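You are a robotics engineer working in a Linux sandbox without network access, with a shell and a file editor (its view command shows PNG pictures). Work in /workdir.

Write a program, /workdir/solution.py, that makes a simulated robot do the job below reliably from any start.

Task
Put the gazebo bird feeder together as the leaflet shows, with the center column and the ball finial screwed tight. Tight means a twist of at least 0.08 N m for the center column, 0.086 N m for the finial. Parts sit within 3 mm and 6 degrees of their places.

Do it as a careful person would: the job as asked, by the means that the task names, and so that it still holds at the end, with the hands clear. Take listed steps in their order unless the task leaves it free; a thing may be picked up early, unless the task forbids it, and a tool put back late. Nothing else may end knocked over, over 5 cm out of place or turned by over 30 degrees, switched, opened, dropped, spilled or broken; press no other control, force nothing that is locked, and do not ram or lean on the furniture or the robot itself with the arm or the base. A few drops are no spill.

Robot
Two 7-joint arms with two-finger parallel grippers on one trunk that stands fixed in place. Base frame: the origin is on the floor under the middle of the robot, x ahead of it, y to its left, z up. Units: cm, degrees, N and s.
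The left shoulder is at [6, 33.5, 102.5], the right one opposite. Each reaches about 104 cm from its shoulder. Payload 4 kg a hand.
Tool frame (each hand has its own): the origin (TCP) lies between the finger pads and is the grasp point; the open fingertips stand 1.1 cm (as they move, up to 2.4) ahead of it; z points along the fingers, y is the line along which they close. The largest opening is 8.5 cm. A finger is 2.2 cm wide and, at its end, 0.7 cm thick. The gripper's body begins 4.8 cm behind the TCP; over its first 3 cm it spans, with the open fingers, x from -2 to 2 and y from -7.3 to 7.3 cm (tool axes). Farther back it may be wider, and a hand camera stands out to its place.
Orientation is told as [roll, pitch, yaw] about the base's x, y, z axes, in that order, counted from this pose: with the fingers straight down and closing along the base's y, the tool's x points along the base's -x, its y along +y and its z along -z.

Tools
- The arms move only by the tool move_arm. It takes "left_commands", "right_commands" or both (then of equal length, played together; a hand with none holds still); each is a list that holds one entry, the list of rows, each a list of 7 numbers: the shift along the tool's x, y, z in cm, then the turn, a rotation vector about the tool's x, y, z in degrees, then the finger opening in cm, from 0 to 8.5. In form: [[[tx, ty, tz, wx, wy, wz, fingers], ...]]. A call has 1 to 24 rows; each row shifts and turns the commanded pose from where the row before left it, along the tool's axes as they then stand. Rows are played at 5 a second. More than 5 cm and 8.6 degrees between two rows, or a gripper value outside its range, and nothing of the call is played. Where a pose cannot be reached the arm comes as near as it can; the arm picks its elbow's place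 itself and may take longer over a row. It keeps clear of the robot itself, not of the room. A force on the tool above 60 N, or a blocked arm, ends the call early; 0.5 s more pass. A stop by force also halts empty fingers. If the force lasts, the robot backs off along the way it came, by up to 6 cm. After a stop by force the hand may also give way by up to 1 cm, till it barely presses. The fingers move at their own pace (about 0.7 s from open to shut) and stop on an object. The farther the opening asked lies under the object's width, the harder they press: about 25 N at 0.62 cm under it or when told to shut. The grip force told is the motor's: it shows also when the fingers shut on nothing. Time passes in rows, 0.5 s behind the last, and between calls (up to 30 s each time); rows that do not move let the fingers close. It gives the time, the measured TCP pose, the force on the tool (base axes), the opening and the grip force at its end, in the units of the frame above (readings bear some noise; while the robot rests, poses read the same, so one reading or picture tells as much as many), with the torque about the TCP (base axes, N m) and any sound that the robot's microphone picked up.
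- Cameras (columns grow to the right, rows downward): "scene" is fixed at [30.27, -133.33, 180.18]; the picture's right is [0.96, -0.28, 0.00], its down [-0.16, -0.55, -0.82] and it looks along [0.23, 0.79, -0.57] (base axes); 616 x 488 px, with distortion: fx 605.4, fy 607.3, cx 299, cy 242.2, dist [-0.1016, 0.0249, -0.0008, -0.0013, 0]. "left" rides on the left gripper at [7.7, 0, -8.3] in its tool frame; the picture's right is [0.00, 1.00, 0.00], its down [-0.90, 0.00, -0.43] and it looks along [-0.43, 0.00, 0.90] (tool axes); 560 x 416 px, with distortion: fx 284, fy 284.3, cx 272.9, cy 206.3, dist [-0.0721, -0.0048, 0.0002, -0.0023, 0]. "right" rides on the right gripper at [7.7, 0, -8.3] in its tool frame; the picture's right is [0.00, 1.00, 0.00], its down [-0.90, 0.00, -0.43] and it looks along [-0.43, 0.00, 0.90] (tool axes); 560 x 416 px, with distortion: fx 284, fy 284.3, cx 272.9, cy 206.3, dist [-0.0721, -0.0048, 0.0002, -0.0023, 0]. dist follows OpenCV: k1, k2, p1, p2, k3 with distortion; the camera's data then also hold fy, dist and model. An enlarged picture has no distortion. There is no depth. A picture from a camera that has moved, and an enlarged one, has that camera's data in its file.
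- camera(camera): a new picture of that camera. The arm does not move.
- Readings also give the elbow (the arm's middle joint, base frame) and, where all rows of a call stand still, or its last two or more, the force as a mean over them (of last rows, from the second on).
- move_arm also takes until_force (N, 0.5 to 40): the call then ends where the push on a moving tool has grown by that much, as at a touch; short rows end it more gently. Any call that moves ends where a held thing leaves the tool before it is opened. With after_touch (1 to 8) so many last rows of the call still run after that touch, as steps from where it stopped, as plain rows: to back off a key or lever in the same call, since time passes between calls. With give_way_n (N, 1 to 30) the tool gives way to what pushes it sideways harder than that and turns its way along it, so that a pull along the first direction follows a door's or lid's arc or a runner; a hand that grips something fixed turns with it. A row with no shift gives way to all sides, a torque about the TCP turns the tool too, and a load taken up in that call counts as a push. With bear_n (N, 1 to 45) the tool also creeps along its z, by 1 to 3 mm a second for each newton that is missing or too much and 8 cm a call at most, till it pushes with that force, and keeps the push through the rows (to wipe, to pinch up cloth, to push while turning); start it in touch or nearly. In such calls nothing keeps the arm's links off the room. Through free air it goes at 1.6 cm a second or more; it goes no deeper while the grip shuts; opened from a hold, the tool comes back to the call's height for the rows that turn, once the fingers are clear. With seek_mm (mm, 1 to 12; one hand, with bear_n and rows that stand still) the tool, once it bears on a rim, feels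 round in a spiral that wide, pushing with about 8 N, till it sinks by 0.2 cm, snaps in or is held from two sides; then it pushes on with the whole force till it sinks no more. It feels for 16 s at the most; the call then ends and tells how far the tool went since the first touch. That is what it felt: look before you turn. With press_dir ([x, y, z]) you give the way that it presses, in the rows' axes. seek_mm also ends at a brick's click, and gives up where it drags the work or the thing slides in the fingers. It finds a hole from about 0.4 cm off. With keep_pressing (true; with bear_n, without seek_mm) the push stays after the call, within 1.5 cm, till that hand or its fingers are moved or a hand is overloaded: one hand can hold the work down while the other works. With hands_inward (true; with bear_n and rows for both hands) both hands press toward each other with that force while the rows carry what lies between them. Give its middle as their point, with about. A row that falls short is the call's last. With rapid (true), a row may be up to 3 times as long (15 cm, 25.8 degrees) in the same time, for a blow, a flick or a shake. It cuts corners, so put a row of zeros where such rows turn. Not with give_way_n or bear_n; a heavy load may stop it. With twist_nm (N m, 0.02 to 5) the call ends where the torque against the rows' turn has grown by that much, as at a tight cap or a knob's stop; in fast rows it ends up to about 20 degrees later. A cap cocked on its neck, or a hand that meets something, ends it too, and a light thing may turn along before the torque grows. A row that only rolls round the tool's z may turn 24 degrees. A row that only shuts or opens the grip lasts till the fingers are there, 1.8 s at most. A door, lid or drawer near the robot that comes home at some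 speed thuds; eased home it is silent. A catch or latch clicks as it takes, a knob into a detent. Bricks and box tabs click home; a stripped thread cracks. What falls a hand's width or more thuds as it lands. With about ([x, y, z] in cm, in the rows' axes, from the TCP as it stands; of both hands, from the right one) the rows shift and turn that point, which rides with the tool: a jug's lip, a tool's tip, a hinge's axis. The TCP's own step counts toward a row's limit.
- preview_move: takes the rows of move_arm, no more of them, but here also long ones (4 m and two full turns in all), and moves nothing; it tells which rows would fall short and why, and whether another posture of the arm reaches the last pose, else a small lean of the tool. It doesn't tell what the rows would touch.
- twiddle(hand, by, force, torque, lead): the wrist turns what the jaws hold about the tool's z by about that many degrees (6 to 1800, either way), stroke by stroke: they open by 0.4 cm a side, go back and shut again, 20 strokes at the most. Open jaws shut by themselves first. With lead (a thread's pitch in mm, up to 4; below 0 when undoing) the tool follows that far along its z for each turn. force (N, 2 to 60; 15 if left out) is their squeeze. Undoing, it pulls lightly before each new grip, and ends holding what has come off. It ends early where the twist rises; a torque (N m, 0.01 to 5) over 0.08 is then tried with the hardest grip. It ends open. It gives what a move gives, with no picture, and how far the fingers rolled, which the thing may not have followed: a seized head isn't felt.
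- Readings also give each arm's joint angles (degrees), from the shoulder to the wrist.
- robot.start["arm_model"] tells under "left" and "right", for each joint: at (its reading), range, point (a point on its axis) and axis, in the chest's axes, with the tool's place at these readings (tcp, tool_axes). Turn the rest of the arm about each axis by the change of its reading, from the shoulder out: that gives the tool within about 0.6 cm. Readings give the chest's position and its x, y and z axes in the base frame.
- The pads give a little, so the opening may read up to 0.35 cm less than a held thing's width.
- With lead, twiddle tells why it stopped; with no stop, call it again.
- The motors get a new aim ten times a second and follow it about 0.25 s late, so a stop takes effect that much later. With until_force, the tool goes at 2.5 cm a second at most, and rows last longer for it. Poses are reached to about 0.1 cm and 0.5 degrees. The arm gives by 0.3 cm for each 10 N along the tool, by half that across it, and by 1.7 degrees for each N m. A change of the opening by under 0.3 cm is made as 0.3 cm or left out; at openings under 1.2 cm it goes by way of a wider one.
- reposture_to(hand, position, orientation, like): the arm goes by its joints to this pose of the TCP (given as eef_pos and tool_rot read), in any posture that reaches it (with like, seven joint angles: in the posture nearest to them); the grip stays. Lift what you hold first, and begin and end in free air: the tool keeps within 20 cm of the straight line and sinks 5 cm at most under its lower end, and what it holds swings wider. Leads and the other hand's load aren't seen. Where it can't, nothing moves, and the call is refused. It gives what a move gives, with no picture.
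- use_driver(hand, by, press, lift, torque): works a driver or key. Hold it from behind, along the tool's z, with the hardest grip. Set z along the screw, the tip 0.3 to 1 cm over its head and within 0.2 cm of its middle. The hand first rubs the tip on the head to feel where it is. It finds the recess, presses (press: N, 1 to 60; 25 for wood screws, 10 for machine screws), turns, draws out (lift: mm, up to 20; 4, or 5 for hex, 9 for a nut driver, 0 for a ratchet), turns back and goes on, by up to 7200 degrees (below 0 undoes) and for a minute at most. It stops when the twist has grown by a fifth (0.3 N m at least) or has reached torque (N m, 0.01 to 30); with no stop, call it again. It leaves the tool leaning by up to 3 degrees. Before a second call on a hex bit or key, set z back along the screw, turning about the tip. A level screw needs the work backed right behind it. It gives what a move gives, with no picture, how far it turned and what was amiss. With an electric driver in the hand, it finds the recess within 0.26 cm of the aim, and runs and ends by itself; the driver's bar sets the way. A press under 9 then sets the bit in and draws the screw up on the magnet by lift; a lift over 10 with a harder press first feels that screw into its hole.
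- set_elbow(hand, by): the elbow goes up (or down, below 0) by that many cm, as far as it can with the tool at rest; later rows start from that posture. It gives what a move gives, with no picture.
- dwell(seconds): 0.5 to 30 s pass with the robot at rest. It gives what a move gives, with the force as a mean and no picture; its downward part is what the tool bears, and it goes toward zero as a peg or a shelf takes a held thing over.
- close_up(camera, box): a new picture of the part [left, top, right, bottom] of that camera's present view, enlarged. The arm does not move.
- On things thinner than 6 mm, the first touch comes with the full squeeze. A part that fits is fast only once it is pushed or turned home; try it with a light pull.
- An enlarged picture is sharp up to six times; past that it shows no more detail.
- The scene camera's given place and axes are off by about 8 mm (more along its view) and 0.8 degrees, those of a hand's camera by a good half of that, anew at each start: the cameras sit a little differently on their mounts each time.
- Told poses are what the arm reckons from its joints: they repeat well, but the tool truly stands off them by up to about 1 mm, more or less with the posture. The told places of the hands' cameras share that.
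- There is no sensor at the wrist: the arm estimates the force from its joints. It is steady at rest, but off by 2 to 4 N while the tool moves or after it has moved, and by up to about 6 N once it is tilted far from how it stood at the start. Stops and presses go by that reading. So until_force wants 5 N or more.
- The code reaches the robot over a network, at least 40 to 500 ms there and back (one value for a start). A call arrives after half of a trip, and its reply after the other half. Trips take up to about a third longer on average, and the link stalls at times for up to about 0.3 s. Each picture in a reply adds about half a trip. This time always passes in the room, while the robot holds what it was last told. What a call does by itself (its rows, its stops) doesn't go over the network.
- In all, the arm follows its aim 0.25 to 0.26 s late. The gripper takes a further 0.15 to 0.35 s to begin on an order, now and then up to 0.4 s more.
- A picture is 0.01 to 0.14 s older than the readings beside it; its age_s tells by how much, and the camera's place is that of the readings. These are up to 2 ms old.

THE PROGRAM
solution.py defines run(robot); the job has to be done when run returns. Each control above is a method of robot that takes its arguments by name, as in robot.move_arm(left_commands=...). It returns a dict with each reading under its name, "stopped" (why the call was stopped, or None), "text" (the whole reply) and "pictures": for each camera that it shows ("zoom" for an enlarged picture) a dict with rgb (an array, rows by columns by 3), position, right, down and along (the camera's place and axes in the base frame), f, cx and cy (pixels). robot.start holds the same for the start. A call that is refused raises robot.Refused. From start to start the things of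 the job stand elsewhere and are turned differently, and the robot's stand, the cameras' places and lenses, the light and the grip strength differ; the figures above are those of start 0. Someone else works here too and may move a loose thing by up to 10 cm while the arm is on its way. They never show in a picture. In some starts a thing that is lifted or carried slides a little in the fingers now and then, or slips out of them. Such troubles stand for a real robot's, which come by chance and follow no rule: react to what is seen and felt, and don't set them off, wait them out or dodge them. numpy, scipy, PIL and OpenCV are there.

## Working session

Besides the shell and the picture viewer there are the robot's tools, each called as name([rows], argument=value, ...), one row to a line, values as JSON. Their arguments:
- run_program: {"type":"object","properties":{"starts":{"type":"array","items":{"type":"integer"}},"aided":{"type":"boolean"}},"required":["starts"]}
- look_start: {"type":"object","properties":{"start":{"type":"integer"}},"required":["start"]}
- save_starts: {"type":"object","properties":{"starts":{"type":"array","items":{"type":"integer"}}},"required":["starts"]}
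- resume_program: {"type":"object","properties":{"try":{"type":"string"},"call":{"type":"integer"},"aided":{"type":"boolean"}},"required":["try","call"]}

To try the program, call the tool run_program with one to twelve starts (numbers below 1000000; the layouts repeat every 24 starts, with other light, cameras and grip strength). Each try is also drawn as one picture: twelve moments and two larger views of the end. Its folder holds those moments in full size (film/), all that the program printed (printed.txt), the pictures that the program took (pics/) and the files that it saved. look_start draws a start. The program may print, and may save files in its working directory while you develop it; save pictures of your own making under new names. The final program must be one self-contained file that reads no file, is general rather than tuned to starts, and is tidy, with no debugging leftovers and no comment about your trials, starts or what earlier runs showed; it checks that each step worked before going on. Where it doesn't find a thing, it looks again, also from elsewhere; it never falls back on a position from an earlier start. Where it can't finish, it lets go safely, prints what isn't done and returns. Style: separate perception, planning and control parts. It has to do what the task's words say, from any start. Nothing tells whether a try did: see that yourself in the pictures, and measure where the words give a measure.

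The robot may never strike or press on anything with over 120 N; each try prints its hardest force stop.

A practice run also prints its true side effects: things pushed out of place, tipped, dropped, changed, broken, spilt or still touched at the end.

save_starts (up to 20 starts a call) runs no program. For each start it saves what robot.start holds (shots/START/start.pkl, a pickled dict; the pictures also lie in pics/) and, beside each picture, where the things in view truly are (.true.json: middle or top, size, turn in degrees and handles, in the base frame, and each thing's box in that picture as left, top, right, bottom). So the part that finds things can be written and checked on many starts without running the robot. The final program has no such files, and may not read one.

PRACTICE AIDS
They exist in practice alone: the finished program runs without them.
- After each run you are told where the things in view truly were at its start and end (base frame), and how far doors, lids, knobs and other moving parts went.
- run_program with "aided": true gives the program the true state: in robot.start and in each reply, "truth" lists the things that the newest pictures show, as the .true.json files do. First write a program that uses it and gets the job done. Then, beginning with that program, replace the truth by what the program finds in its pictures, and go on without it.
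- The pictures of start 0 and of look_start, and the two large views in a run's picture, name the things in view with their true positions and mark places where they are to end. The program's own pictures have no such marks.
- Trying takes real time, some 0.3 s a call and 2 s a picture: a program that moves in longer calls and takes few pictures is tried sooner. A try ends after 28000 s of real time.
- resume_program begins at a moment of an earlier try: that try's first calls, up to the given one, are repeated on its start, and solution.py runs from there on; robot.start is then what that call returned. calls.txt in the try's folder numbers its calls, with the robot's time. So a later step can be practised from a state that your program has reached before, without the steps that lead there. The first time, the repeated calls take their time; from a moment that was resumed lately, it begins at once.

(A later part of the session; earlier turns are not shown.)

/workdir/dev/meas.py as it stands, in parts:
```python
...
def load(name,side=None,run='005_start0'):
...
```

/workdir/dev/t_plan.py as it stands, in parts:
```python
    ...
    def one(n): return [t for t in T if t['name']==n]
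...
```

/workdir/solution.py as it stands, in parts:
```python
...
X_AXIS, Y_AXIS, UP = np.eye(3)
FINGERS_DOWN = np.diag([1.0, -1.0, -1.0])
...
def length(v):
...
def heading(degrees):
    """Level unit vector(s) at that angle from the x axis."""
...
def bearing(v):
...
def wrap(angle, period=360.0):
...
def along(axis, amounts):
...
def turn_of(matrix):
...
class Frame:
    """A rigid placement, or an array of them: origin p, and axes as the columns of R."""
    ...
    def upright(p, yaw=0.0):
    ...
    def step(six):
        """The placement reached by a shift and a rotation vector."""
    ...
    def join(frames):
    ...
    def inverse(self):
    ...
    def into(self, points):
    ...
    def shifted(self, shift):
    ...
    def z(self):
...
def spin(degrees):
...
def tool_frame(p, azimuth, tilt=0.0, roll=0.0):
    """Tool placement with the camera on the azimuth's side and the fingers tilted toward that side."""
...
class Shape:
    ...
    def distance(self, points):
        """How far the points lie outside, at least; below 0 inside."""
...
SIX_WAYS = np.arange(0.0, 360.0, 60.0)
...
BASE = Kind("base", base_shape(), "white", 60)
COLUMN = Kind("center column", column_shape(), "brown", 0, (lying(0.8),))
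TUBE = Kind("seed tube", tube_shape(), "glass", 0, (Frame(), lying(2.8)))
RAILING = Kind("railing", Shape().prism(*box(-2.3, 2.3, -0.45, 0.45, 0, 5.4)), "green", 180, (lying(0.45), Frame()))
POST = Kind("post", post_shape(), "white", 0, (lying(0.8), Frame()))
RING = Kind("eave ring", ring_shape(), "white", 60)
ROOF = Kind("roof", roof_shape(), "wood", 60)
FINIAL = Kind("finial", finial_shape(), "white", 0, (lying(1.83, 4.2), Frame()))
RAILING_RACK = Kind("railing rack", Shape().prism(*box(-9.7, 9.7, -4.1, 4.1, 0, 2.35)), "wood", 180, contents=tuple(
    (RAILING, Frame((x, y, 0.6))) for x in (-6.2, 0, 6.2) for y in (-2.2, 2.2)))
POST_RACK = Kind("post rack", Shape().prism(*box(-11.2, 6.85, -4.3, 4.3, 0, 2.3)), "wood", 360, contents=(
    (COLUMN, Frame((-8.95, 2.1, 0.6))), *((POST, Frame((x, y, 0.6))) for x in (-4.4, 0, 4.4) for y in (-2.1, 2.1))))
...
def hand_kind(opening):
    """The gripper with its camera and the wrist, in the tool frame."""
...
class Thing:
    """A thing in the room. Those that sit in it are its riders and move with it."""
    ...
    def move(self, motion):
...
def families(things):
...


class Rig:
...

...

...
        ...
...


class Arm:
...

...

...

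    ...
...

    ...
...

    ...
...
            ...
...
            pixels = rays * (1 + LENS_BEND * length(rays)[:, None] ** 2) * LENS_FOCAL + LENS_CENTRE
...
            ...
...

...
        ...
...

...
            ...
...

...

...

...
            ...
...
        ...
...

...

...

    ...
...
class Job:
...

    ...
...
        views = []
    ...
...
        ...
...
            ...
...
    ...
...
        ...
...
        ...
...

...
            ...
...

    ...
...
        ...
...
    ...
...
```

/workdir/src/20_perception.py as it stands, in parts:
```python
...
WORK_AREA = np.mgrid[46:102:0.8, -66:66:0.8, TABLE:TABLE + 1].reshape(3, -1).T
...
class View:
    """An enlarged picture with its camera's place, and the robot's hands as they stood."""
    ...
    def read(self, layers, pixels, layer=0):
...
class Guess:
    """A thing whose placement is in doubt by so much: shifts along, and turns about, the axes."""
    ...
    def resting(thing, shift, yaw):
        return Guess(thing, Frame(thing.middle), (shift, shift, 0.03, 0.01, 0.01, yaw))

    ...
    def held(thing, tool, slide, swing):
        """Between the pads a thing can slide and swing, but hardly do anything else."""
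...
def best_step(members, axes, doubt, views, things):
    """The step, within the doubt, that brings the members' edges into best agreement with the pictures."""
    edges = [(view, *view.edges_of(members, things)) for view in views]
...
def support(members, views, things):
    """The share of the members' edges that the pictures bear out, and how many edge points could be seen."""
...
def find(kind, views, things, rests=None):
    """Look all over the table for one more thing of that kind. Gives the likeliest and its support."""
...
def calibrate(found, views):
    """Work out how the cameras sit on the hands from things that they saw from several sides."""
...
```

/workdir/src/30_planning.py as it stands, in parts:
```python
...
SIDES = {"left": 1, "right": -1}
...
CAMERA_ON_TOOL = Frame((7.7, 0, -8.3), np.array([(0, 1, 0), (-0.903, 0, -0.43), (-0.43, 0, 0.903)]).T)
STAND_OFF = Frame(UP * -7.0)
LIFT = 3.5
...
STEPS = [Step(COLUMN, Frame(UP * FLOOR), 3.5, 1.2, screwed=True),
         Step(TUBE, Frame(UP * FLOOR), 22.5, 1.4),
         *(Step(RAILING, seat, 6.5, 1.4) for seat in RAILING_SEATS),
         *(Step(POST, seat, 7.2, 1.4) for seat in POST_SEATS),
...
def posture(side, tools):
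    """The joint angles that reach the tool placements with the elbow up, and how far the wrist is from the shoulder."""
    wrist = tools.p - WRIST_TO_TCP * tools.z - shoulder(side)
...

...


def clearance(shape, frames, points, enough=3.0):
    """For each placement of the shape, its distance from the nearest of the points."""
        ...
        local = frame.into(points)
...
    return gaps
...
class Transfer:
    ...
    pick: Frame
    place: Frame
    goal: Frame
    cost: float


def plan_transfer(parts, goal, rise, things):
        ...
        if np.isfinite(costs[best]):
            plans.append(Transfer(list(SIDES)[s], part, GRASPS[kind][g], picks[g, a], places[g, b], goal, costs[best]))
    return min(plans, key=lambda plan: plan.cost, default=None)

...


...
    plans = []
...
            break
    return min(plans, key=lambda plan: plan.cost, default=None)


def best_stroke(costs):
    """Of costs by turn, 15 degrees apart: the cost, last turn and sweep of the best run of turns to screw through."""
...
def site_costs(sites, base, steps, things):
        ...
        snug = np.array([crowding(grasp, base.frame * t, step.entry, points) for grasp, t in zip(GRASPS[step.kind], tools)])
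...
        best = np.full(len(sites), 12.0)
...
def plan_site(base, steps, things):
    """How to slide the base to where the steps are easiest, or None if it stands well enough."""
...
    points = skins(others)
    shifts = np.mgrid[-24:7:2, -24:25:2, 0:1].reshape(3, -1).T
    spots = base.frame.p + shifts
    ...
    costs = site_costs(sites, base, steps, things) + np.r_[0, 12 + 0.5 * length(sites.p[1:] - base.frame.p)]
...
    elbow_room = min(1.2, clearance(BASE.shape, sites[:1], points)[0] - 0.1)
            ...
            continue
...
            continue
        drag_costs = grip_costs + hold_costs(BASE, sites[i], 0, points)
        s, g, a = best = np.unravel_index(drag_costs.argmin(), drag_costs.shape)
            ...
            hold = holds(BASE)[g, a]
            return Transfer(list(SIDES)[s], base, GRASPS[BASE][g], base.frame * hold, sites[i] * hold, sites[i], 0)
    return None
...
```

```bash
cd /workdir
python3 - <<'EOF'
s=open('src/20_perception.py').read()
s=s.replace("(shift, shift, 0.03, 0.1, 0.1, yaw)","(shift, shift, 0.03, 0.01, 0.01, yaw)")
open('src/20_perception.py','w').write(s)
s=open('src/30_planning.py').read()
s=s.replace('''    others = [t for t in things if t not in base.family]
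    points = skins(others)
''','''    others = [t for t in things if t not in base.family and t.kind is not FINIAL]
    points = skins(others)
''')
s=s.replace("grip_costs = pick_costs(base, things, 0)","grip_costs = pick_costs(base, others, 0)")
s=s.replace('''        moved = [Thing(BASE, sites[i])]
        if not all(np.isfinite(hold_costs(t.kind, t.frame, LIFT, skins(o for o in others + moved if o is not t))).any()
                   for t in others if t.kind in (TUBE, FINIAL)):
            continue
''','''        if any(np.isinf(pick_costs(t, others + [Thing(BASE, sites[i])])).all() for t in others if t.kind is TUBE):
            continue
''')
s=s.replace("fixed = pick_costs(part, waiting).min(2, keepdims=True) + snug","""fixed = np.array([snug, snug])
        if step.kind is not FINIAL:
            fixed += pick_costs(part, waiting).min(2, keepdims=True)""")
s=s.replace('''def best_stroke(''','''def plan_place(side, tool, part, grasp, goal, rise, things):
    """The tool placement that sets a part, as it now sits in the hand, on the goal, or None."""
    relative = (goal.inverse() * part.frame).R
    yaw, period = bearing(np.array([relative[0, 0] + relative[1, 1], relative[1, 0] - relative[0, 1]])), part.kind.period
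    turns = wrap(np.arange(0, 360, period or 15))
    tools = goal * spin(turns + (round(yaw / period) * period if period else yaw)) * (part.frame.inverse() * tool)
    points = skins(t for t in things if t is not part)
    if clearance(hand_kind(grasp.opening).shape, tools[:1], points)[0] > -0.15 and posture(side, tools[0])[1] < 72.3:
        return tools[0]
    costs = reach_cost(side, tools, rise) + crowding(grasp, tools, rise, points) + abs(turns) / 200
    return tools[costs.argmin()] if np.isfinite(costs.min()) else None


def plan_aside(part, goal, rise, things, later):
    """A transfer of the part to a free spot from which it can go to the goal among the later things, or None."""
    points = skins(t for t in things + later if t is not part)[::4, :2]
    spots = WORK_AREA[::7]
    spots = spots[((spots[:, :2] > points.min(0) + 5) & (spots[:, :2] < points.max(0) - 4)).all(1)]
    merits = np.minimum(length(spots[:, None, :2] - points).min(1), 10) - 0.03 * length(spots - part.frame.p) \\
        - 0.5 * np.maximum(np.min([length((spots - shoulder(side))[:, :2]) for side in SIDES], 0) - 66, 0)
    plans = []
    for _ in range(6):
        spot = spots[merits.argmax()]
        merits[length(spots - spot) < 8] = -np.inf
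        for rest in part.kind.rests:
            standing = rest.z[2] > 0.9
            for frame in Frame.upright(spot, np.arange(0, max(part.kind.period, 1) if standing else 360, 45)) * rest:
                first = plan_transfer([part], frame, LIFT, things)
                second = first and plan_transfer([Thing(part.kind, frame)], goal, rise, later)
                if second and clearance(part.kind.shape, frame[None], skins(t for t in things if t is not part))[0] > 2:
                    first.cost += second.cost + (0 if standing == (part.kind in (TUBE, FINIAL)) else 3)
                    plans.append(first)
        if any(plan.cost < 5 for plan in plans):
            break
    return min(plans, key=lambda plan: plan.cost, default=None)


def best_stroke(''')
s=s.replace('''    place: Frame
    cost: float
''','''    place: Frame
    goal: Frame
    cost: float
''')
s=s.replace("picks[g, a], places[g, b], costs[best])","picks[g, a], places[g, b], goal, costs[best])")
s=s.replace("base.frame * hold, sites[i] * hold, drag_costs[best])","base.frame * hold, sites[i] * hold, sites[i], 0)")
open('src/30_planning.py','w').write(s)
EOF
cat > src/40_control.py <<'EOF'
# ======================================================================================================
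# Control
# ======================================================================================================

READING_ZERO = np.diag([-1.0, 1.0, -1.0])
PICTURE_SIZE = np.array([560, 416])
WIDE_BOX = (30, 0, 530, 330)
SQUEEZE = 0.65


class Mishap(Exception):
    """Something did not go as planned, so that the robot has to look again before it goes on."""


class Rig:
    """The robot with its latest readings."""

    def __init__(self, robot):
        self.robot, self.reading = robot, dict(robot.start)
        self.mounts = {side: np.zeros(6) for side in SIDES}
        self.arms = {side: Arm(self, side) for side in SIDES}

    def call(self, control, **arguments):
        """Use one of the robot's controls. What the hands hold is taken to move with them."""
        before = [(arm, arm.tool) for arm in self.arms.values() if arm.load]
        try:
            reply = getattr(self.robot, control)(**arguments)
        except self.robot.Refused as refusal:
            raise Mishap(f"{control} was refused: {refusal}") from refusal
        self.reading.update(reply)
        for arm, tool in before:
            arm.load.move(arm.tool * tool.inverse())
        return reply


class Arm:
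    """One arm with its gripper and camera."""

    def __init__(self, rig, side):
        self.rig, self.side = rig, side
        self.opening = min(self.width, 8.5)
        self.load = self.grasp = None

    def reading(self, name):
        return np.array(self.rig.reading[f"{self.side}_{name}"], float)

    @property
    def other(self):
        return next(arm for arm in self.rig.arms.values() if arm is not self)

    @property
    def tool(self):
        axes = Rotation.from_euler("xyz", self.reading("tool_rot"), degrees=True).as_matrix() @ READING_ZERO
        return Frame(self.reading("eef_pos"), axes)

    @property
    def width(self):
        return float(self.reading("grip_width"))

    @property
    def hand(self):
        return Thing(hand_kind(round(min(self.width, 8.5), 1)), self.tool)

    def look(self, points=None):
        """A view of the points, or a wide one. Gives None where they lie outside the camera's field."""
        frame = WIDE_BOX
        if points is not None:
            lens = self.rig.robot.start["pictures"][self.side]
            local = (self.tool * CAMERA_ON_TOOL).into(points)
            rays = local[:, :2] / np.maximum(local[:, 2:], 0.55 * length(local[:, :2])[:, None])
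            pixels = rays * (1 + lens["dist"][0] * length(rays)[:, None] ** 2) * lens["f"] + (lens["cx"], lens["cy"])
            pixels = pixels[((pixels > 0) & (pixels < PICTURE_SIZE)).all(1)]
            if len(pixels) < 10:
                return None
            middle, half = (pixels.min(0) + pixels.max(0)) / 2, np.maximum(np.ptp(pixels, axis=0) / 2 + 8, 36)
            frame = (*np.maximum(middle - half, 0), *np.minimum(middle + half, PICTURE_SIZE))
        reply = self.rig.call("close_up", camera=self.side, box=[int(edge) for edge in frame])
        return View(reply["pictures"]["zoom"], self.side, self.rig.mounts, [self.hand, self.other.hand])

    def play(self, tools, **stops):
        """Move through the tool placements. Gives why the move was stopped, or None."""
        steps = Frame.join([self.tool, tools[:-1]]).inverse() * tools
        rows = np.c_[steps.p, turn_of(steps.R), np.full(len(steps), self.opening)]
        for chunk in np.array_split(rows, -(-len(rows) // 24)):
            reply = self.rig.call("move_arm", **{f"{self.side}_commands": [chunk.tolist()]}, **stops)
            self.check_load()
            if reply["stopped"]:
                return reply["stopped"]
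        return None

    def check_load(self):
        if self.load and self.width < self.grasp.width - 0.45:
            name, self.load = self.load.kind.name, None
            raise Mishap(f"the {name} slipped out of the fingers")

    def glide(self, goal, pace=3.5, **stops):
        """Move straight to the goal, at most pace cm a row, starting and ending gently."""
        start = self.tool
        rows = max(length(goal.p - start.p) / pace, length(turn_of(goal.R @ start.R.T)) / min(8.0, 4 * pace))
        ramp = [] if stops or rows < 1 else [0.3, 0.7]
        shares = np.cumsum(ramp + [1.0] * int(np.ceil(max(rows - len(ramp), 0.1))) + ramp[::-1])
        return self.play(between(start, goal, shares / shares[-1]), **stops)

    def feel(self, goal, force=10, pace=0.5):
        """Move straight to the goal until something resists. Tells whether the hand got there."""
        self.glide(goal, pace, until_force=force)
        return length(self.tool.p - goal.p) < 0.35

    def travel(self, goal, things):
        """Go to the goal by a way that is clear of the things and of the other hand."""
        things = [thing for thing in things if thing is not self.load] + [self.other.hand]
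        for _ in range(3):
            if effort(self.tool, goal) < 1.0:
                return
            bodies = [(hand_kind(round(min(max(self.width, self.opening), 8.5), 1)).shape, Frame())]
            if self.load:
                bodies.append((self.load.kind.shape, self.tool.inverse() * self.load.frame))
            route = plan_route(self.side, self.tool, goal, bodies, things)
            if route is None:
                raise Mishap(f"the {self.side} hand has no clear way")
            for corner in route:
                if self.glide(corner):
                    raise Mishap(f"the {self.side} hand was stopped on its way")
                if effort(self.tool, corner) > 1.5:
                    self.straighten(things)
                    break
        if effort(self.tool, goal) > 1.5:
            raise Mishap(f"the {self.side} hand fell short")

    def straighten(self, things):
        """Rise clear of everything and bring the arm back into its plain posture."""
        self.glide(self.tool.shifted(UP * max(0.0, skins(things[:-1])[:, 2].max() + 12 - self.tool.p[2])))
        self.reposture(self.tool)

    def reposture(self, goal):
        angles = Rotation.from_matrix(goal.R @ READING_ZERO).as_euler("xyz", degrees=True)
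        self.rig.call("reposture_to", hand=self.side, position=goal.p.tolist(), orientation=angles.tolist(),
                      like=posture(self.side, goal)[0].tolist())

    def raise_elbow(self):
        if abs(self.reading("joint angles")[2]) > 20:
            self.rig.call("set_elbow", hand=self.side, by=30)

    def park(self, things):
        self.travel(parked(self.side), things)
        self.set_fingers(8.5)
        self.raise_elbow()
        if abs(self.reading("joint angles") - posture(self.side, self.tool)[0]).max() > 45:
            self.reposture(parked(self.side))

    def set_fingers(self, opening):
        if opening != self.opening or abs(self.width - opening) > 0.3:
            self.opening = opening
            self.play(self.tool[None])

    def grip(self, grasp):
        """Close on a part and tell whether it is there, as wide as it should be."""
        self.grasp = grasp
        self.set_fingers(round(grasp.width - SQUEEZE - 0.15, 2) if grasp.width > 2 else 0.0)
        return -0.45 < self.width - grasp.width < 0.3

    def let_go(self):
        self.load = None
        self.set_fingers(self.grasp.opening)


EOF
cat > src/50_job.py <<'EOF'
# ======================================================================================================
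# The job
# ======================================================================================================

SURVEY = [((64, 16, 102), 85, 5), ((58, 16, 112), 0, 27), ((60, 10, 102), -135, 5)]
NUDGES = [np.zeros(3)] * 2 + [*(0.08 * heading(np.array([0, 180, 90, 270]))), *(0.16 * heading(SIX_WAYS + 30))]
PITCH = 0.1


class Job:
    """Knows where everything is, and puts the feeder together step by step."""

    def __init__(self, robot):
        self.arms = Rig(robot).arms
        self.loose = []
        self.steps = list(STEPS)

    @property
    def things(self):
        return families(self.loose)

    @property
    def base(self):
        return next(thing for thing in self.loose if thing.kind is BASE)

    def spare(self, kind):
        return [thing for thing in self.things if thing.kind is kind and thing not in self.base.riders]

    def carrier(self, part):
        return next(thing for thing in self.loose if part in thing.family)

    def survey(self):
        """Look at the table from several sides, find the kit, and work out how the cameras sit."""
        views = []
        for arm in self.arms.values():
            arm.glide(arm.tool.shifted(UP * max(0.0, parked(arm.side).p[2] - arm.tool.p[2])))
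            arm.reposture(parked(arm.side))
        for side, arm in self.arms.items():
            for place, azimuth, tilt in SURVEY:
                arm.glide(tool_frame(np.multiply(place, (1, SIDES[side], 1)), azimuth * SIDES[side], tilt), 4.5)
                views.append(arm.look())
            arm.glide(tool_frame(parked(side).p, 0), 4.5)
            arm.park([])
        for kinds in ((BASE, RING, ROOF, RAILING_RACK, POST_RACK), (TUBE, FINIAL)):
            for kind in kinds:
                self.loose.append(find(kind, views, self.things)[0])
            calibrate(self.loose, views)

    def take(self, transfer):
        """Go to a part, look where exactly it is, and grip it."""
        arm, part = self.arms[transfer.side], transfer.part
        carrier, hold = self.carrier(part), part.frame.inverse() * transfer.pick
        arm.other.park(self.things)
        arm.opening = transfer.grasp.opening
        arm.travel(transfer.pick * STAND_OFF, self.things)
        arm.raise_elbow()
        views = [arm.look(np.vstack([part.skin, near(skins(carrier.family), part.middle, 9)]))]
        track([(Guess.resting(carrier, 0.15, 1), Guess.resting(carrier, 0.8, 6))], views, self.things)
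        if support([part], views, self.things)[0] < 0.3:
            raise Mishap(f"the {part.kind.name} is not where it was")
        for short in (2.5, 0.6, 0):
            goal = part.frame * hold * Frame(UP * -short)
            if not (arm.feel(goal) or arm.feel(goal)):
                raise Mishap(f"the fingers met something on the way to the {part.kind.name}")
        if not arm.grip(transfer.grasp):
            raise Mishap(f"the fingers did not close on the {part.kind.name}")
        if carrier is not part:
            carrier.riders.remove(part)
            self.loose.append(part)
        closing = arm.tool.R[:, 1]
        part.move(Frame(closing * ((arm.tool.p - (part.frame * hold).p) @ closing)))
        arm.load = part
        return arm

    def carry(self, transfer, rise):
        arm = self.take(transfer)
        arm.glide(arm.tool.shifted(UP * LIFT), 0.7)
        arm.travel(transfer.place.shifted(UP * rise), self.things)
        arm.raise_elbow()
        return arm

    def leave(self, arm):
        arm.let_go()
        arm.glide(arm.tool * STAND_OFF, 1.2)

    def placing(self, arm, goal, rise):
        place = plan_place(arm.side, arm.tool, arm.load, arm.grasp, goal, rise, self.things)
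        if place is None:
            raise Mishap(f"the {arm.load.kind.name} sits too badly in the fingers")
        return place

    def measure(self, arm):
        """See with both cameras how the held part stands to the base."""
        part, base, watcher = arm.load, self.base, arm.other
        lookout = plan_lookout(watcher.side, watcher.tool, part, self.things + [arm.hand])
        if lookout is not None:
            watcher.travel(lookout, self.things)
        points = skins([part] + base.family)
        views = [view for view in (arm.look(points), watcher.look(points)) if view]
        track([(Guess.resting(base, 0.15, 1), Guess.resting(base, 0.8, 6)),
               (Guess.held(part, arm.tool, 0.06, 0.6), Guess.held(part, arm.tool, 0.5, 6))], views, self.things)
        if support(base.family, views, self.things)[0] < 0.4:
            raise Mishap("the base is not where it was")

    def insert(self, arm, step):
        """Lower the held part onto its seat, looking again and trying a hair aside where it catches."""
        part, poise = arm.load, step.engage + 0.7
        if step.entry > poise + 2:
            self.measure(arm)
            place = self.placing(arm, self.base.frame * step.seat, step.entry)
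            arm.travel(place.shifted(UP * step.entry), self.things)
            for height in (step.entry - 0.6, poise):
                arm.feel(place.shifted(UP * height))
        for nudge in NUDGES:
            self.measure(arm)
            place = self.placing(arm, self.base.frame * step.seat, step.entry).shifted(nudge)
            foot = (place * arm.tool.inverse() * part.frame).p
            arm.glide(place.shifted(UP * (poise - 0.15)), 0.4)
            arm.glide(arm.tool.shifted(foot + UP * (step.engage + 0.2) - part.frame.p), 0.2)
            arm.feel(arm.tool.shifted(foot - UP * 0.25 - part.frame.p), 6, 0.15)
            height = part.frame.p[2] - foot[2]
            if height < (step.engage - 0.3 if step.screwed else 0.25):
                return
            arm.glide(arm.tool.shifted(UP * max(poise - height, 0.7)), 0.4)
        raise Mishap(f"the {part.kind.name} does not go into its seat")

    def screw(self, part, turns):
        side, grasp, hold, sweep = plan_strokes(part, self.things)
        arm = self.arms[side]
        arm.other.park(self.things)
        arm.opening = grasp.opening
        arm.travel(Frame(part.frame.p) * spin(-sweep / 2) * hold * STAND_OFF, self.things)
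        arm.raise_elbow()
        for stroke in range(int(turns / sweep) + 1):
            if stroke % 1 == 0:
                points = skins(self.base.family)
                views = [view for view in (arm.look(points), arm.other.look(points)) if view]
                track([(Guess.resting(self.base, 0.15, 1), Guess.resting(self.base, 0.5, 20))], views, self.things)
            axis = Frame(part.frame.p)
            if stroke == 0:
                arm.feel(axis * spin(-sweep / 2) * hold)
            arm.play(axis * spin(np.linspace(-sweep / 2 if stroke == 0 else -sweep, 0, int(sweep / 7.5) + 1)[1:]) * hold)
            arm.glide(axis * hold)
            if not arm.grip(grasp):
                raise Mishap("no grip")
            angles = np.linspace(0, -sweep, int(sweep / 6) + 1)[1:]
            arm.play((axis * spin(angles) * hold).shifted(along(UP, angles / 360 * PITCH - 0.1)), twist_nm=0.3)
            arm.let_go()
        self.leave(arm)

    def fit_part(self, step):
        transfer = plan_transfer(self.spare(step.kind), self.base.frame * step.seat, step.entry, self.things)
        if transfer is None:
            raise Mishap(f"no hand can bring the {step.kind.name} to its seat")
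        arm, part = self.carry(transfer, step.entry), transfer.part
        self.insert(arm, step)
        self.leave(arm)
        self.loose.remove(part)
        self.base.riders.append(part)
        part.frame = self.base.frame * step.seat
        if step.screwed:
            self.screw(part, 1400)

    def set_aside(self, transfer):
        arm = self.carry(transfer, LIFT)
        arm.feel(self.placing(arm, transfer.goal, LIFT).shifted(UP * -0.1), 6, 0.3)
        self.leave(arm)

    def prepare(self):
        """Slide the base to where both arms reach it well, with the finial out of its way."""
        base, (finial,) = self.base, self.spare(FINIAL)
        slide = plan_site(base, self.steps, self.things)
        site = slide.goal if slide else base.frame
        later = [Thing(BASE, frame) for frame in between(base.frame, site, 3)] + [t for t in self.things if t is not finial]
        later += [Thing(step.kind, site * step.seat) for step in STEPS[:-1]]
        last = STEPS[-1]
        direct = plan_transfer([finial], site * last.seat, last.entry, later)
        if direct is None or direct.cost > 4 or clearance(FINIAL.shape, finial.frame[None], skins(later[:3]))[0] < 2.5:
            self.set_aside(plan_aside(finial, site * last.seat, last.entry, self.things, later))
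        if slide:
            arm = self.take(slide)
            arm.glide(slide.goal * base.frame.inverse() * arm.tool, 1.0)
            self.leave(arm)

    def run(self):
        self.survey()
        self.prepare()
        while self.steps:
            self.fit_part(self.steps[0])
            self.steps.pop(0)
        for arm in self.arms.values():
            arm.park(self.things)


def run(robot):
    Job(robot).run()
EOF
cat > dev/tail.py <<'EOF'


# ---- dev hooks ----
import pickle, time, traceback
np.set_printoptions(precision=2,suppress=True,linewidth=220)
LOG=open('log.txt','w'); DEV={'n':0,'truth':[],'t0':time.time(),'views':[]}
TRUE={'base':'feeder base','eave ring':'eave ring','roof':'shingle roof','seed tube':'seed tube','post':'gazebo post','railing':'gazebo railing'}
def log(*a): print(*a,file=LOG); LOG.flush()
def ang(f):
    a,r,p=Rotation.from_matrix(f.R@FINGERS_DOWN).as_euler('ZXY',degrees=True); return f'{a:.0f}/{-p:.1f}/{r:.1f}'
def err(t):
    c=[x for x in DEV['truth'] if x['name']==TRUE.get(t.kind.name)]
    if not c: return ''
    m=t.frame.p+t.frame.z*t.kind.shape.corners[:,2].max()/2
    x=min(c,key=lambda x:length(np.array(x['centre'])-m)); return f"ERR {m-x['centre']} yaw {wrap(t.frame.yaw-x['yaw'],t.kind.period) if t.kind.period else 0:.1f} truetilt {x['tilt']}"
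def desc(t): return f'{t.kind.name} {t.frame.p} yaw {t.frame.yaw:.1f} lean {np.degrees(t.frame.z[:2]).round(1)}'
def pack(t): return (t.kind.name,np.array(t.frame.p),np.array(t.frame.R),[pack(r) for r in t.riders])
_call=Rig.call
def call(self,control,**k):
    r=_call(self,control,**k); DEV['n']+=1
    side=k.get('hand') or k.get('camera') or ('left' if 'left_commands' in k else 'right')
    if control=='close_up':
        if r.get('truth'):
            names={t['name'] for t in r['truth']}; DEV['truth']=(DEV['truth'] if DEV.get('last')=='close_up' else [])+r['truth']
        p=dict(r['pictures']['zoom']); p['rgb']=cv2.imencode('.png',p['rgb'])[1]
        pickle.dump(dict(pic=p,side=side,reading={a:b for a,b in self.reading.items() if a.startswith(('left_','right_'))},mounts=dict(self.mounts),truth=r.get('truth'),world=[pack(t) for t in DEV['job'].loose]),open('v%04d.pkl'%DEV['n'],'wb'))
        log(DEV['n'],'   look',side[0],r['pictures']['zoom']['f'])
    else:
        a=self.arms[side]; extra=[x[:60] for x in r if not x.startswith(('left_','right_','chest')) and x not in('text','truth','pictures','time','stopped')]
        rows=k.get(side+'_commands')
        log(DEV['n'],'  ',side[0],f'{len(rows[0])}r' if rows else control,a.tool.p,ang(a.tool),'F',a.reading('contact_force').round(0),'Tz',a.reading('wrist_torque')[2],'g',a.width,round(float(a.reading('grip_force'))),'q',a.reading('joint angles').round().astype(int),'t',r.get('time'),r['stopped'] or '',extra or '')
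    DEV['last']=control
    return r
Rig.call=call
_track=track
def track(guesses,views,things):
    before=[g[0].thing.frame for g in guesses]; out=_track(guesses,views,things)
    for g,b in zip(guesses,before):
        t=g[0].thing; log('  track',desc(t),'moved',t.frame.p-b.p,turn_of(t.frame.R@b.R.T).round(1),'sup',[('%.2f/%d'%support(t.family,[v],things)) for v in views],err(t))
    return out
def traced(cls,name):
    f=getattr(cls,name)
    def g(self,*a,**k):
        txt=[]
        for x in a:
            if isinstance(x,Transfer): txt.append(f'{x.side} {desc(x.part)} pick {ang(x.pick)} place {x.place.p} {ang(x.place)} cost {x.cost:.1f}')
            if isinstance(x,Step): txt.append(x.kind.name)
            if isinstance(x,Thing): txt.append(desc(x))
        log('#',name,*txt,'| call',DEV['n'],'real %.0f'%(time.time()-DEV['t0']))
        if name in('fit_part','screw','prepare'):
            pickle.dump(dict(world=[pack(t) for t in self.loose],mounts=self.arms['left'].rig.mounts,steps=[next(i for i,s in enumerate(STEPS) if s is x) for x in self.steps]),open('s%04d.pkl'%DEV['n'],'wb'))
        return f(self,*a,**k)
    setattr(cls,name,g)
for n in ('survey','prepare','take','insert','screw','fit_part','set_aside','leave','recover','take_stock'):
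    if hasattr(Job,n): traced(Job,n)
_mi=Mishap.__init__
def mi(self,*a): _mi(self,*a); log('!!! MISHAP',*a)
Mishap.__init__=mi
def restore(job,state):
    K={k.name:k for k in (BASE,COLUMN,TUBE,RAILING,POST,RING,ROOF,FINIAL,RAILING_RACK,POST_RACK)}
    def un(x):
        t=Thing(K[x[0]],Frame(x[1],x[2])); t.riders=[un(r) for r in x[3]]; return t
    job.loose=[un(x) for x in state['world']]; job.arms['left'].rig.mounts.update(state['mounts']); job.steps=[STEPS[i] for i in state['steps']]
RESUME=None
def run(robot):
    job=DEV['job']=Job(robot)
    try:
        if RESUME: RESUME(job)
        else: job.run()
    except Exception:
        log(traceback.format_exc()); print(traceback.format_exc()[-400:])
    log('end real %.0f'%(time.time()-DEV['t0']))
EOF
cat > mk.sh <<'EOF'
#!/bin/bash
# mk.sh -> final; mk.sh dev [extra.py]
cd /workdir; cat src/[0-9]*.py > solution.py
[ "$1" = dev ] && cat dev/tail.py $2 >> solution.py
python3 -m py_compile solution.py && wc -l solution.py
EOF
chmod +x mk.sh; python3 - <<'EOF'
s=open('/workdir/src/30_planning.py').read()
s=s.replace('''def clearance(''','''def near(points, centre, radius):
    return points[length(points - centre) < radius]


def clearance(''').replace("""        near = local[((local > low) & (local < high)).all(1)]
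        if len(near):
            gaps[i] = min(enough, shape.distance(near).min())""","""        local = local[((local > low) & (local < high)).all(1)]
        if len(local):
            gaps[i] = min(enough, shape.distance(local).min())""")
open('/workdir/src/30_planning.py','w').write(s)
s=open('/workdir/src/40_control.py').read()
s=s.replace("""            lens = self.rig.robot.start["pictures"][self.side]
""","").replace("""(1 + lens["dist"][0] * length(rays)[:, None] ** 2) * lens["f"] + (lens["cx"], lens["cy"])""","(1 + LENS_BEND * length(rays)[:, None] ** 2) * LENS_FOCAL + LENS_CENTRE")
s=s.replace("WIDE_BOX =","LENS_FOCAL, LENS_CENTRE, LENS_BEND = 284.0, (272.9, 206.3), -0.072\nWIDE_BOX =")
open('/workdir/src/40_control.py','w').write(s)
EOF
./mk.sh dev
```

```text
1515 solution.py
```

run_program(starts=[0,3], aided=true)

```text
start 0: the program ran to its end; ended at 151 s after 50 calls; force stops 0; side effects: none; picture: runs/013_start0/film.png
truly, at the start (base frame, cm): feeder base middle [74.7, -1.3, 75.3], turned 176.0 degrees; gazebo post middle [54.4, 23.5, 80.0], turned -98.0 degrees; gazebo post middle [53.8, 19.1, 80.0], turned -98.0 degrees; gazebo post middle [53.2, 14.7, 80.0], turned -98.0 degrees; shingle roof middle [73.4, 36.1, 78.7], turned -88.0 degrees; gazebo post middle [58.6, 22.9, 80.0], turned -98.0 degrees; gazebo post middle [58.0, 18.5, 80.0], turned -98.0 degrees; gazebo post middle [57.4, 14.2, 80.0], turned -98.0 degrees; eave ring middle [76.8, -27.2, 74.7], turned 37.0 degrees; seed tube middle [74.1, 13.5, 78.8], turned 118.0 degrees; gazebo railing middle [55.1, -10.7, 77.3], turned -86.0 degrees; gazebo railing middle [55.5, -16.9, 77.3], turned -86.0 degrees; gazebo railing middle [55.9, -23.1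, 77.3], turned -86.0 degrees; gazebo railing middle [59.5, -10.4, 77.3], turned -86.0 degrees; gazebo railing middle [59.9, -16.6, 77.3], turned -86.0 degrees; gazebo railing middle [60.3, -22.8, 77.3], turned -86.0 degrees
truly, at the end (base frame, cm): feeder base middle [70.7, -1.4, 75.3], turned 172.0 degrees; gazebo post middle [54.4, 23.5, 80.0], turned -98.0 degrees; gazebo post middle [53.8, 19.1, 80.0], turned -98.0 degrees; gazebo post middle [53.2, 14.7, 80.0], turned -98.0 degrees; shingle roof middle [73.4, 36.1, 78.7], turned -88.0 degrees; gazebo post middle [58.6, 22.9, 80.0], turned -98.0 degrees; gazebo post middle [58.0, 18.5, 80.0], turned -98.0 degrees; gazebo post middle [57.4, 14.2, 80.0], turned -98.0 degrees; eave ring middle [76.8, -27.2, 74.7], turned 37.0 degrees; seed tube middle [74.1, 13.5, 78.8], turned 118.0 degrees; gazebo railing middle [55.1, -10.7, 77.3], turned -86.0 degrees; gazebo railing middle [55.5, -16.9, 77.3], turned -86.0 degrees; gazebo railing middle [55.9, -23.1, 77.3], turned -86.0 degrees; gazebo railing middle [59.5, -10.4, 77.3], turned -86.0 degrees; gazebo railing middle [59.9, -16.6, 77.3], turned -86.0 degrees; gazebo railing middle [60.3, -22.8, 77.3], turned -86.0 degrees
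part = self.carry(transfer, step.entry), transfer.part
                ~~~~~~~~~~^^^^^^^^^^^^^^^^^^^^^^
  File "solution.py", line 1323, in carry
    arm = self.take(transfer)
  File "solution.py", line 1495, in g
    return f(self,*a,**k)
  File "solution.py", line 1307, in take
    raise Mishap(f"the {part.kind.name} is not where it was")
<run_path>.Mishap: the center column is not where it was

start 3: the program ran to its end; ended at 157 s after 51 calls; force stops 0; side effects: none; picture: runs/013_start3/film.png
truly, at the start (base frame, cm): feeder base middle [68.1, 0.2, 75.3], turned -94.0 degrees; gazebo post middle [56.6, 29.1, 80.0], turned -96.0 degrees; gazebo post middle [56.1, 24.8, 80.0], turned -96.0 degrees; gazebo post middle [55.7, 20.4, 80.0], turned -96.0 degrees; shingle roof middle [76.4, 24.5, 78.7], turned 2.0 degrees; gazebo post middle [60.8, 28.7, 80.0], turned -96.0 degrees; gazebo post middle [60.3, 24.3, 80.0], turned -96.0 degrees; gazebo post middle [59.9, 20.0, 80.0], turned -96.0 degrees; eave ring middle [77.8, -33.6, 74.7], turned 161.0 degrees; seed tube middle [84.0, -17.6, 78.8], turned -40.0 degrees; gazebo railing middle [54.1, -18.6, 77.3], turned -98.0 degrees; gazebo railing middle [53.2, -24.7, 77.3], turned -98.0 degrees; gazebo railing middle [52.2, -30.8, 77.3], turned -98.0 degrees; gazebo railing middle [58.4, -19.2, 77.3], turned -98.0 degrees; gazebo railing middle [57.5, -25.3, 77.3], turned -98.0 degrees; gazebo railing middle [56.6, -31.5, 77.3], turned -98.0 degrees
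truly, at the end (base frame, cm): feeder base middle [62.2, -3.8, 75.3], turned -100.0 degrees; gazebo post middle [56.6, 29.1, 80.0], turned -96.0 degrees; gazebo post middle [56.1, 24.8, 80.0], turned -96.0 degrees; gazebo post middle [55.7, 20.4, 80.0], turned -96.0 degrees; shingle roof middle [76.4, 24.5, 78.7], turned 2.0 degrees; gazebo post middle [60.8, 28.7, 80.0], turned -96.0 degrees; gazebo post middle [60.3, 24.3, 80.0], turned -96.0 degrees; gazebo post middle [59.9, 20.0, 80.0], turned -96.0 degrees; eave ring middle [77.8, -33.6, 74.7], turned 161.0 degrees; seed tube middle [84.0, -17.6, 78.8], turned -40.0 degrees; gazebo railing middle [54.1, -18.6, 77.3], turned -98.0 degrees; gazebo railing middle [53.2, -24.7, 77.3], turned -98.0 degrees; gazebo railing middle [52.2, -30.8, 77.3], turned -98.0 degrees; gazebo railing middle [58.4, -19.2, 77.3], turned -98.0 degrees; gazebo railing middle [57.5, -25.3, 77.3], turned -98.0 degrees; gazebo railing middle [56.6, -31.5, 77.3], turned -98.0 degrees
part = self.carry(transfer, step.entry), transfer.part
                ~~~~~~~~~~^^^^^^^^^^^^^^^^^^^^^^
  File "solution.py", line 1323, in carry
    arm = self.take(transfer)
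  File "solution.py", line 1495, in g
    return f(self,*a,**k)
  File "solution.py", line 1307, in take
    raise Mishap(f"the {part.kind.name} is not where it was")
<run_path>.Mishap: the center column is not where it was
```

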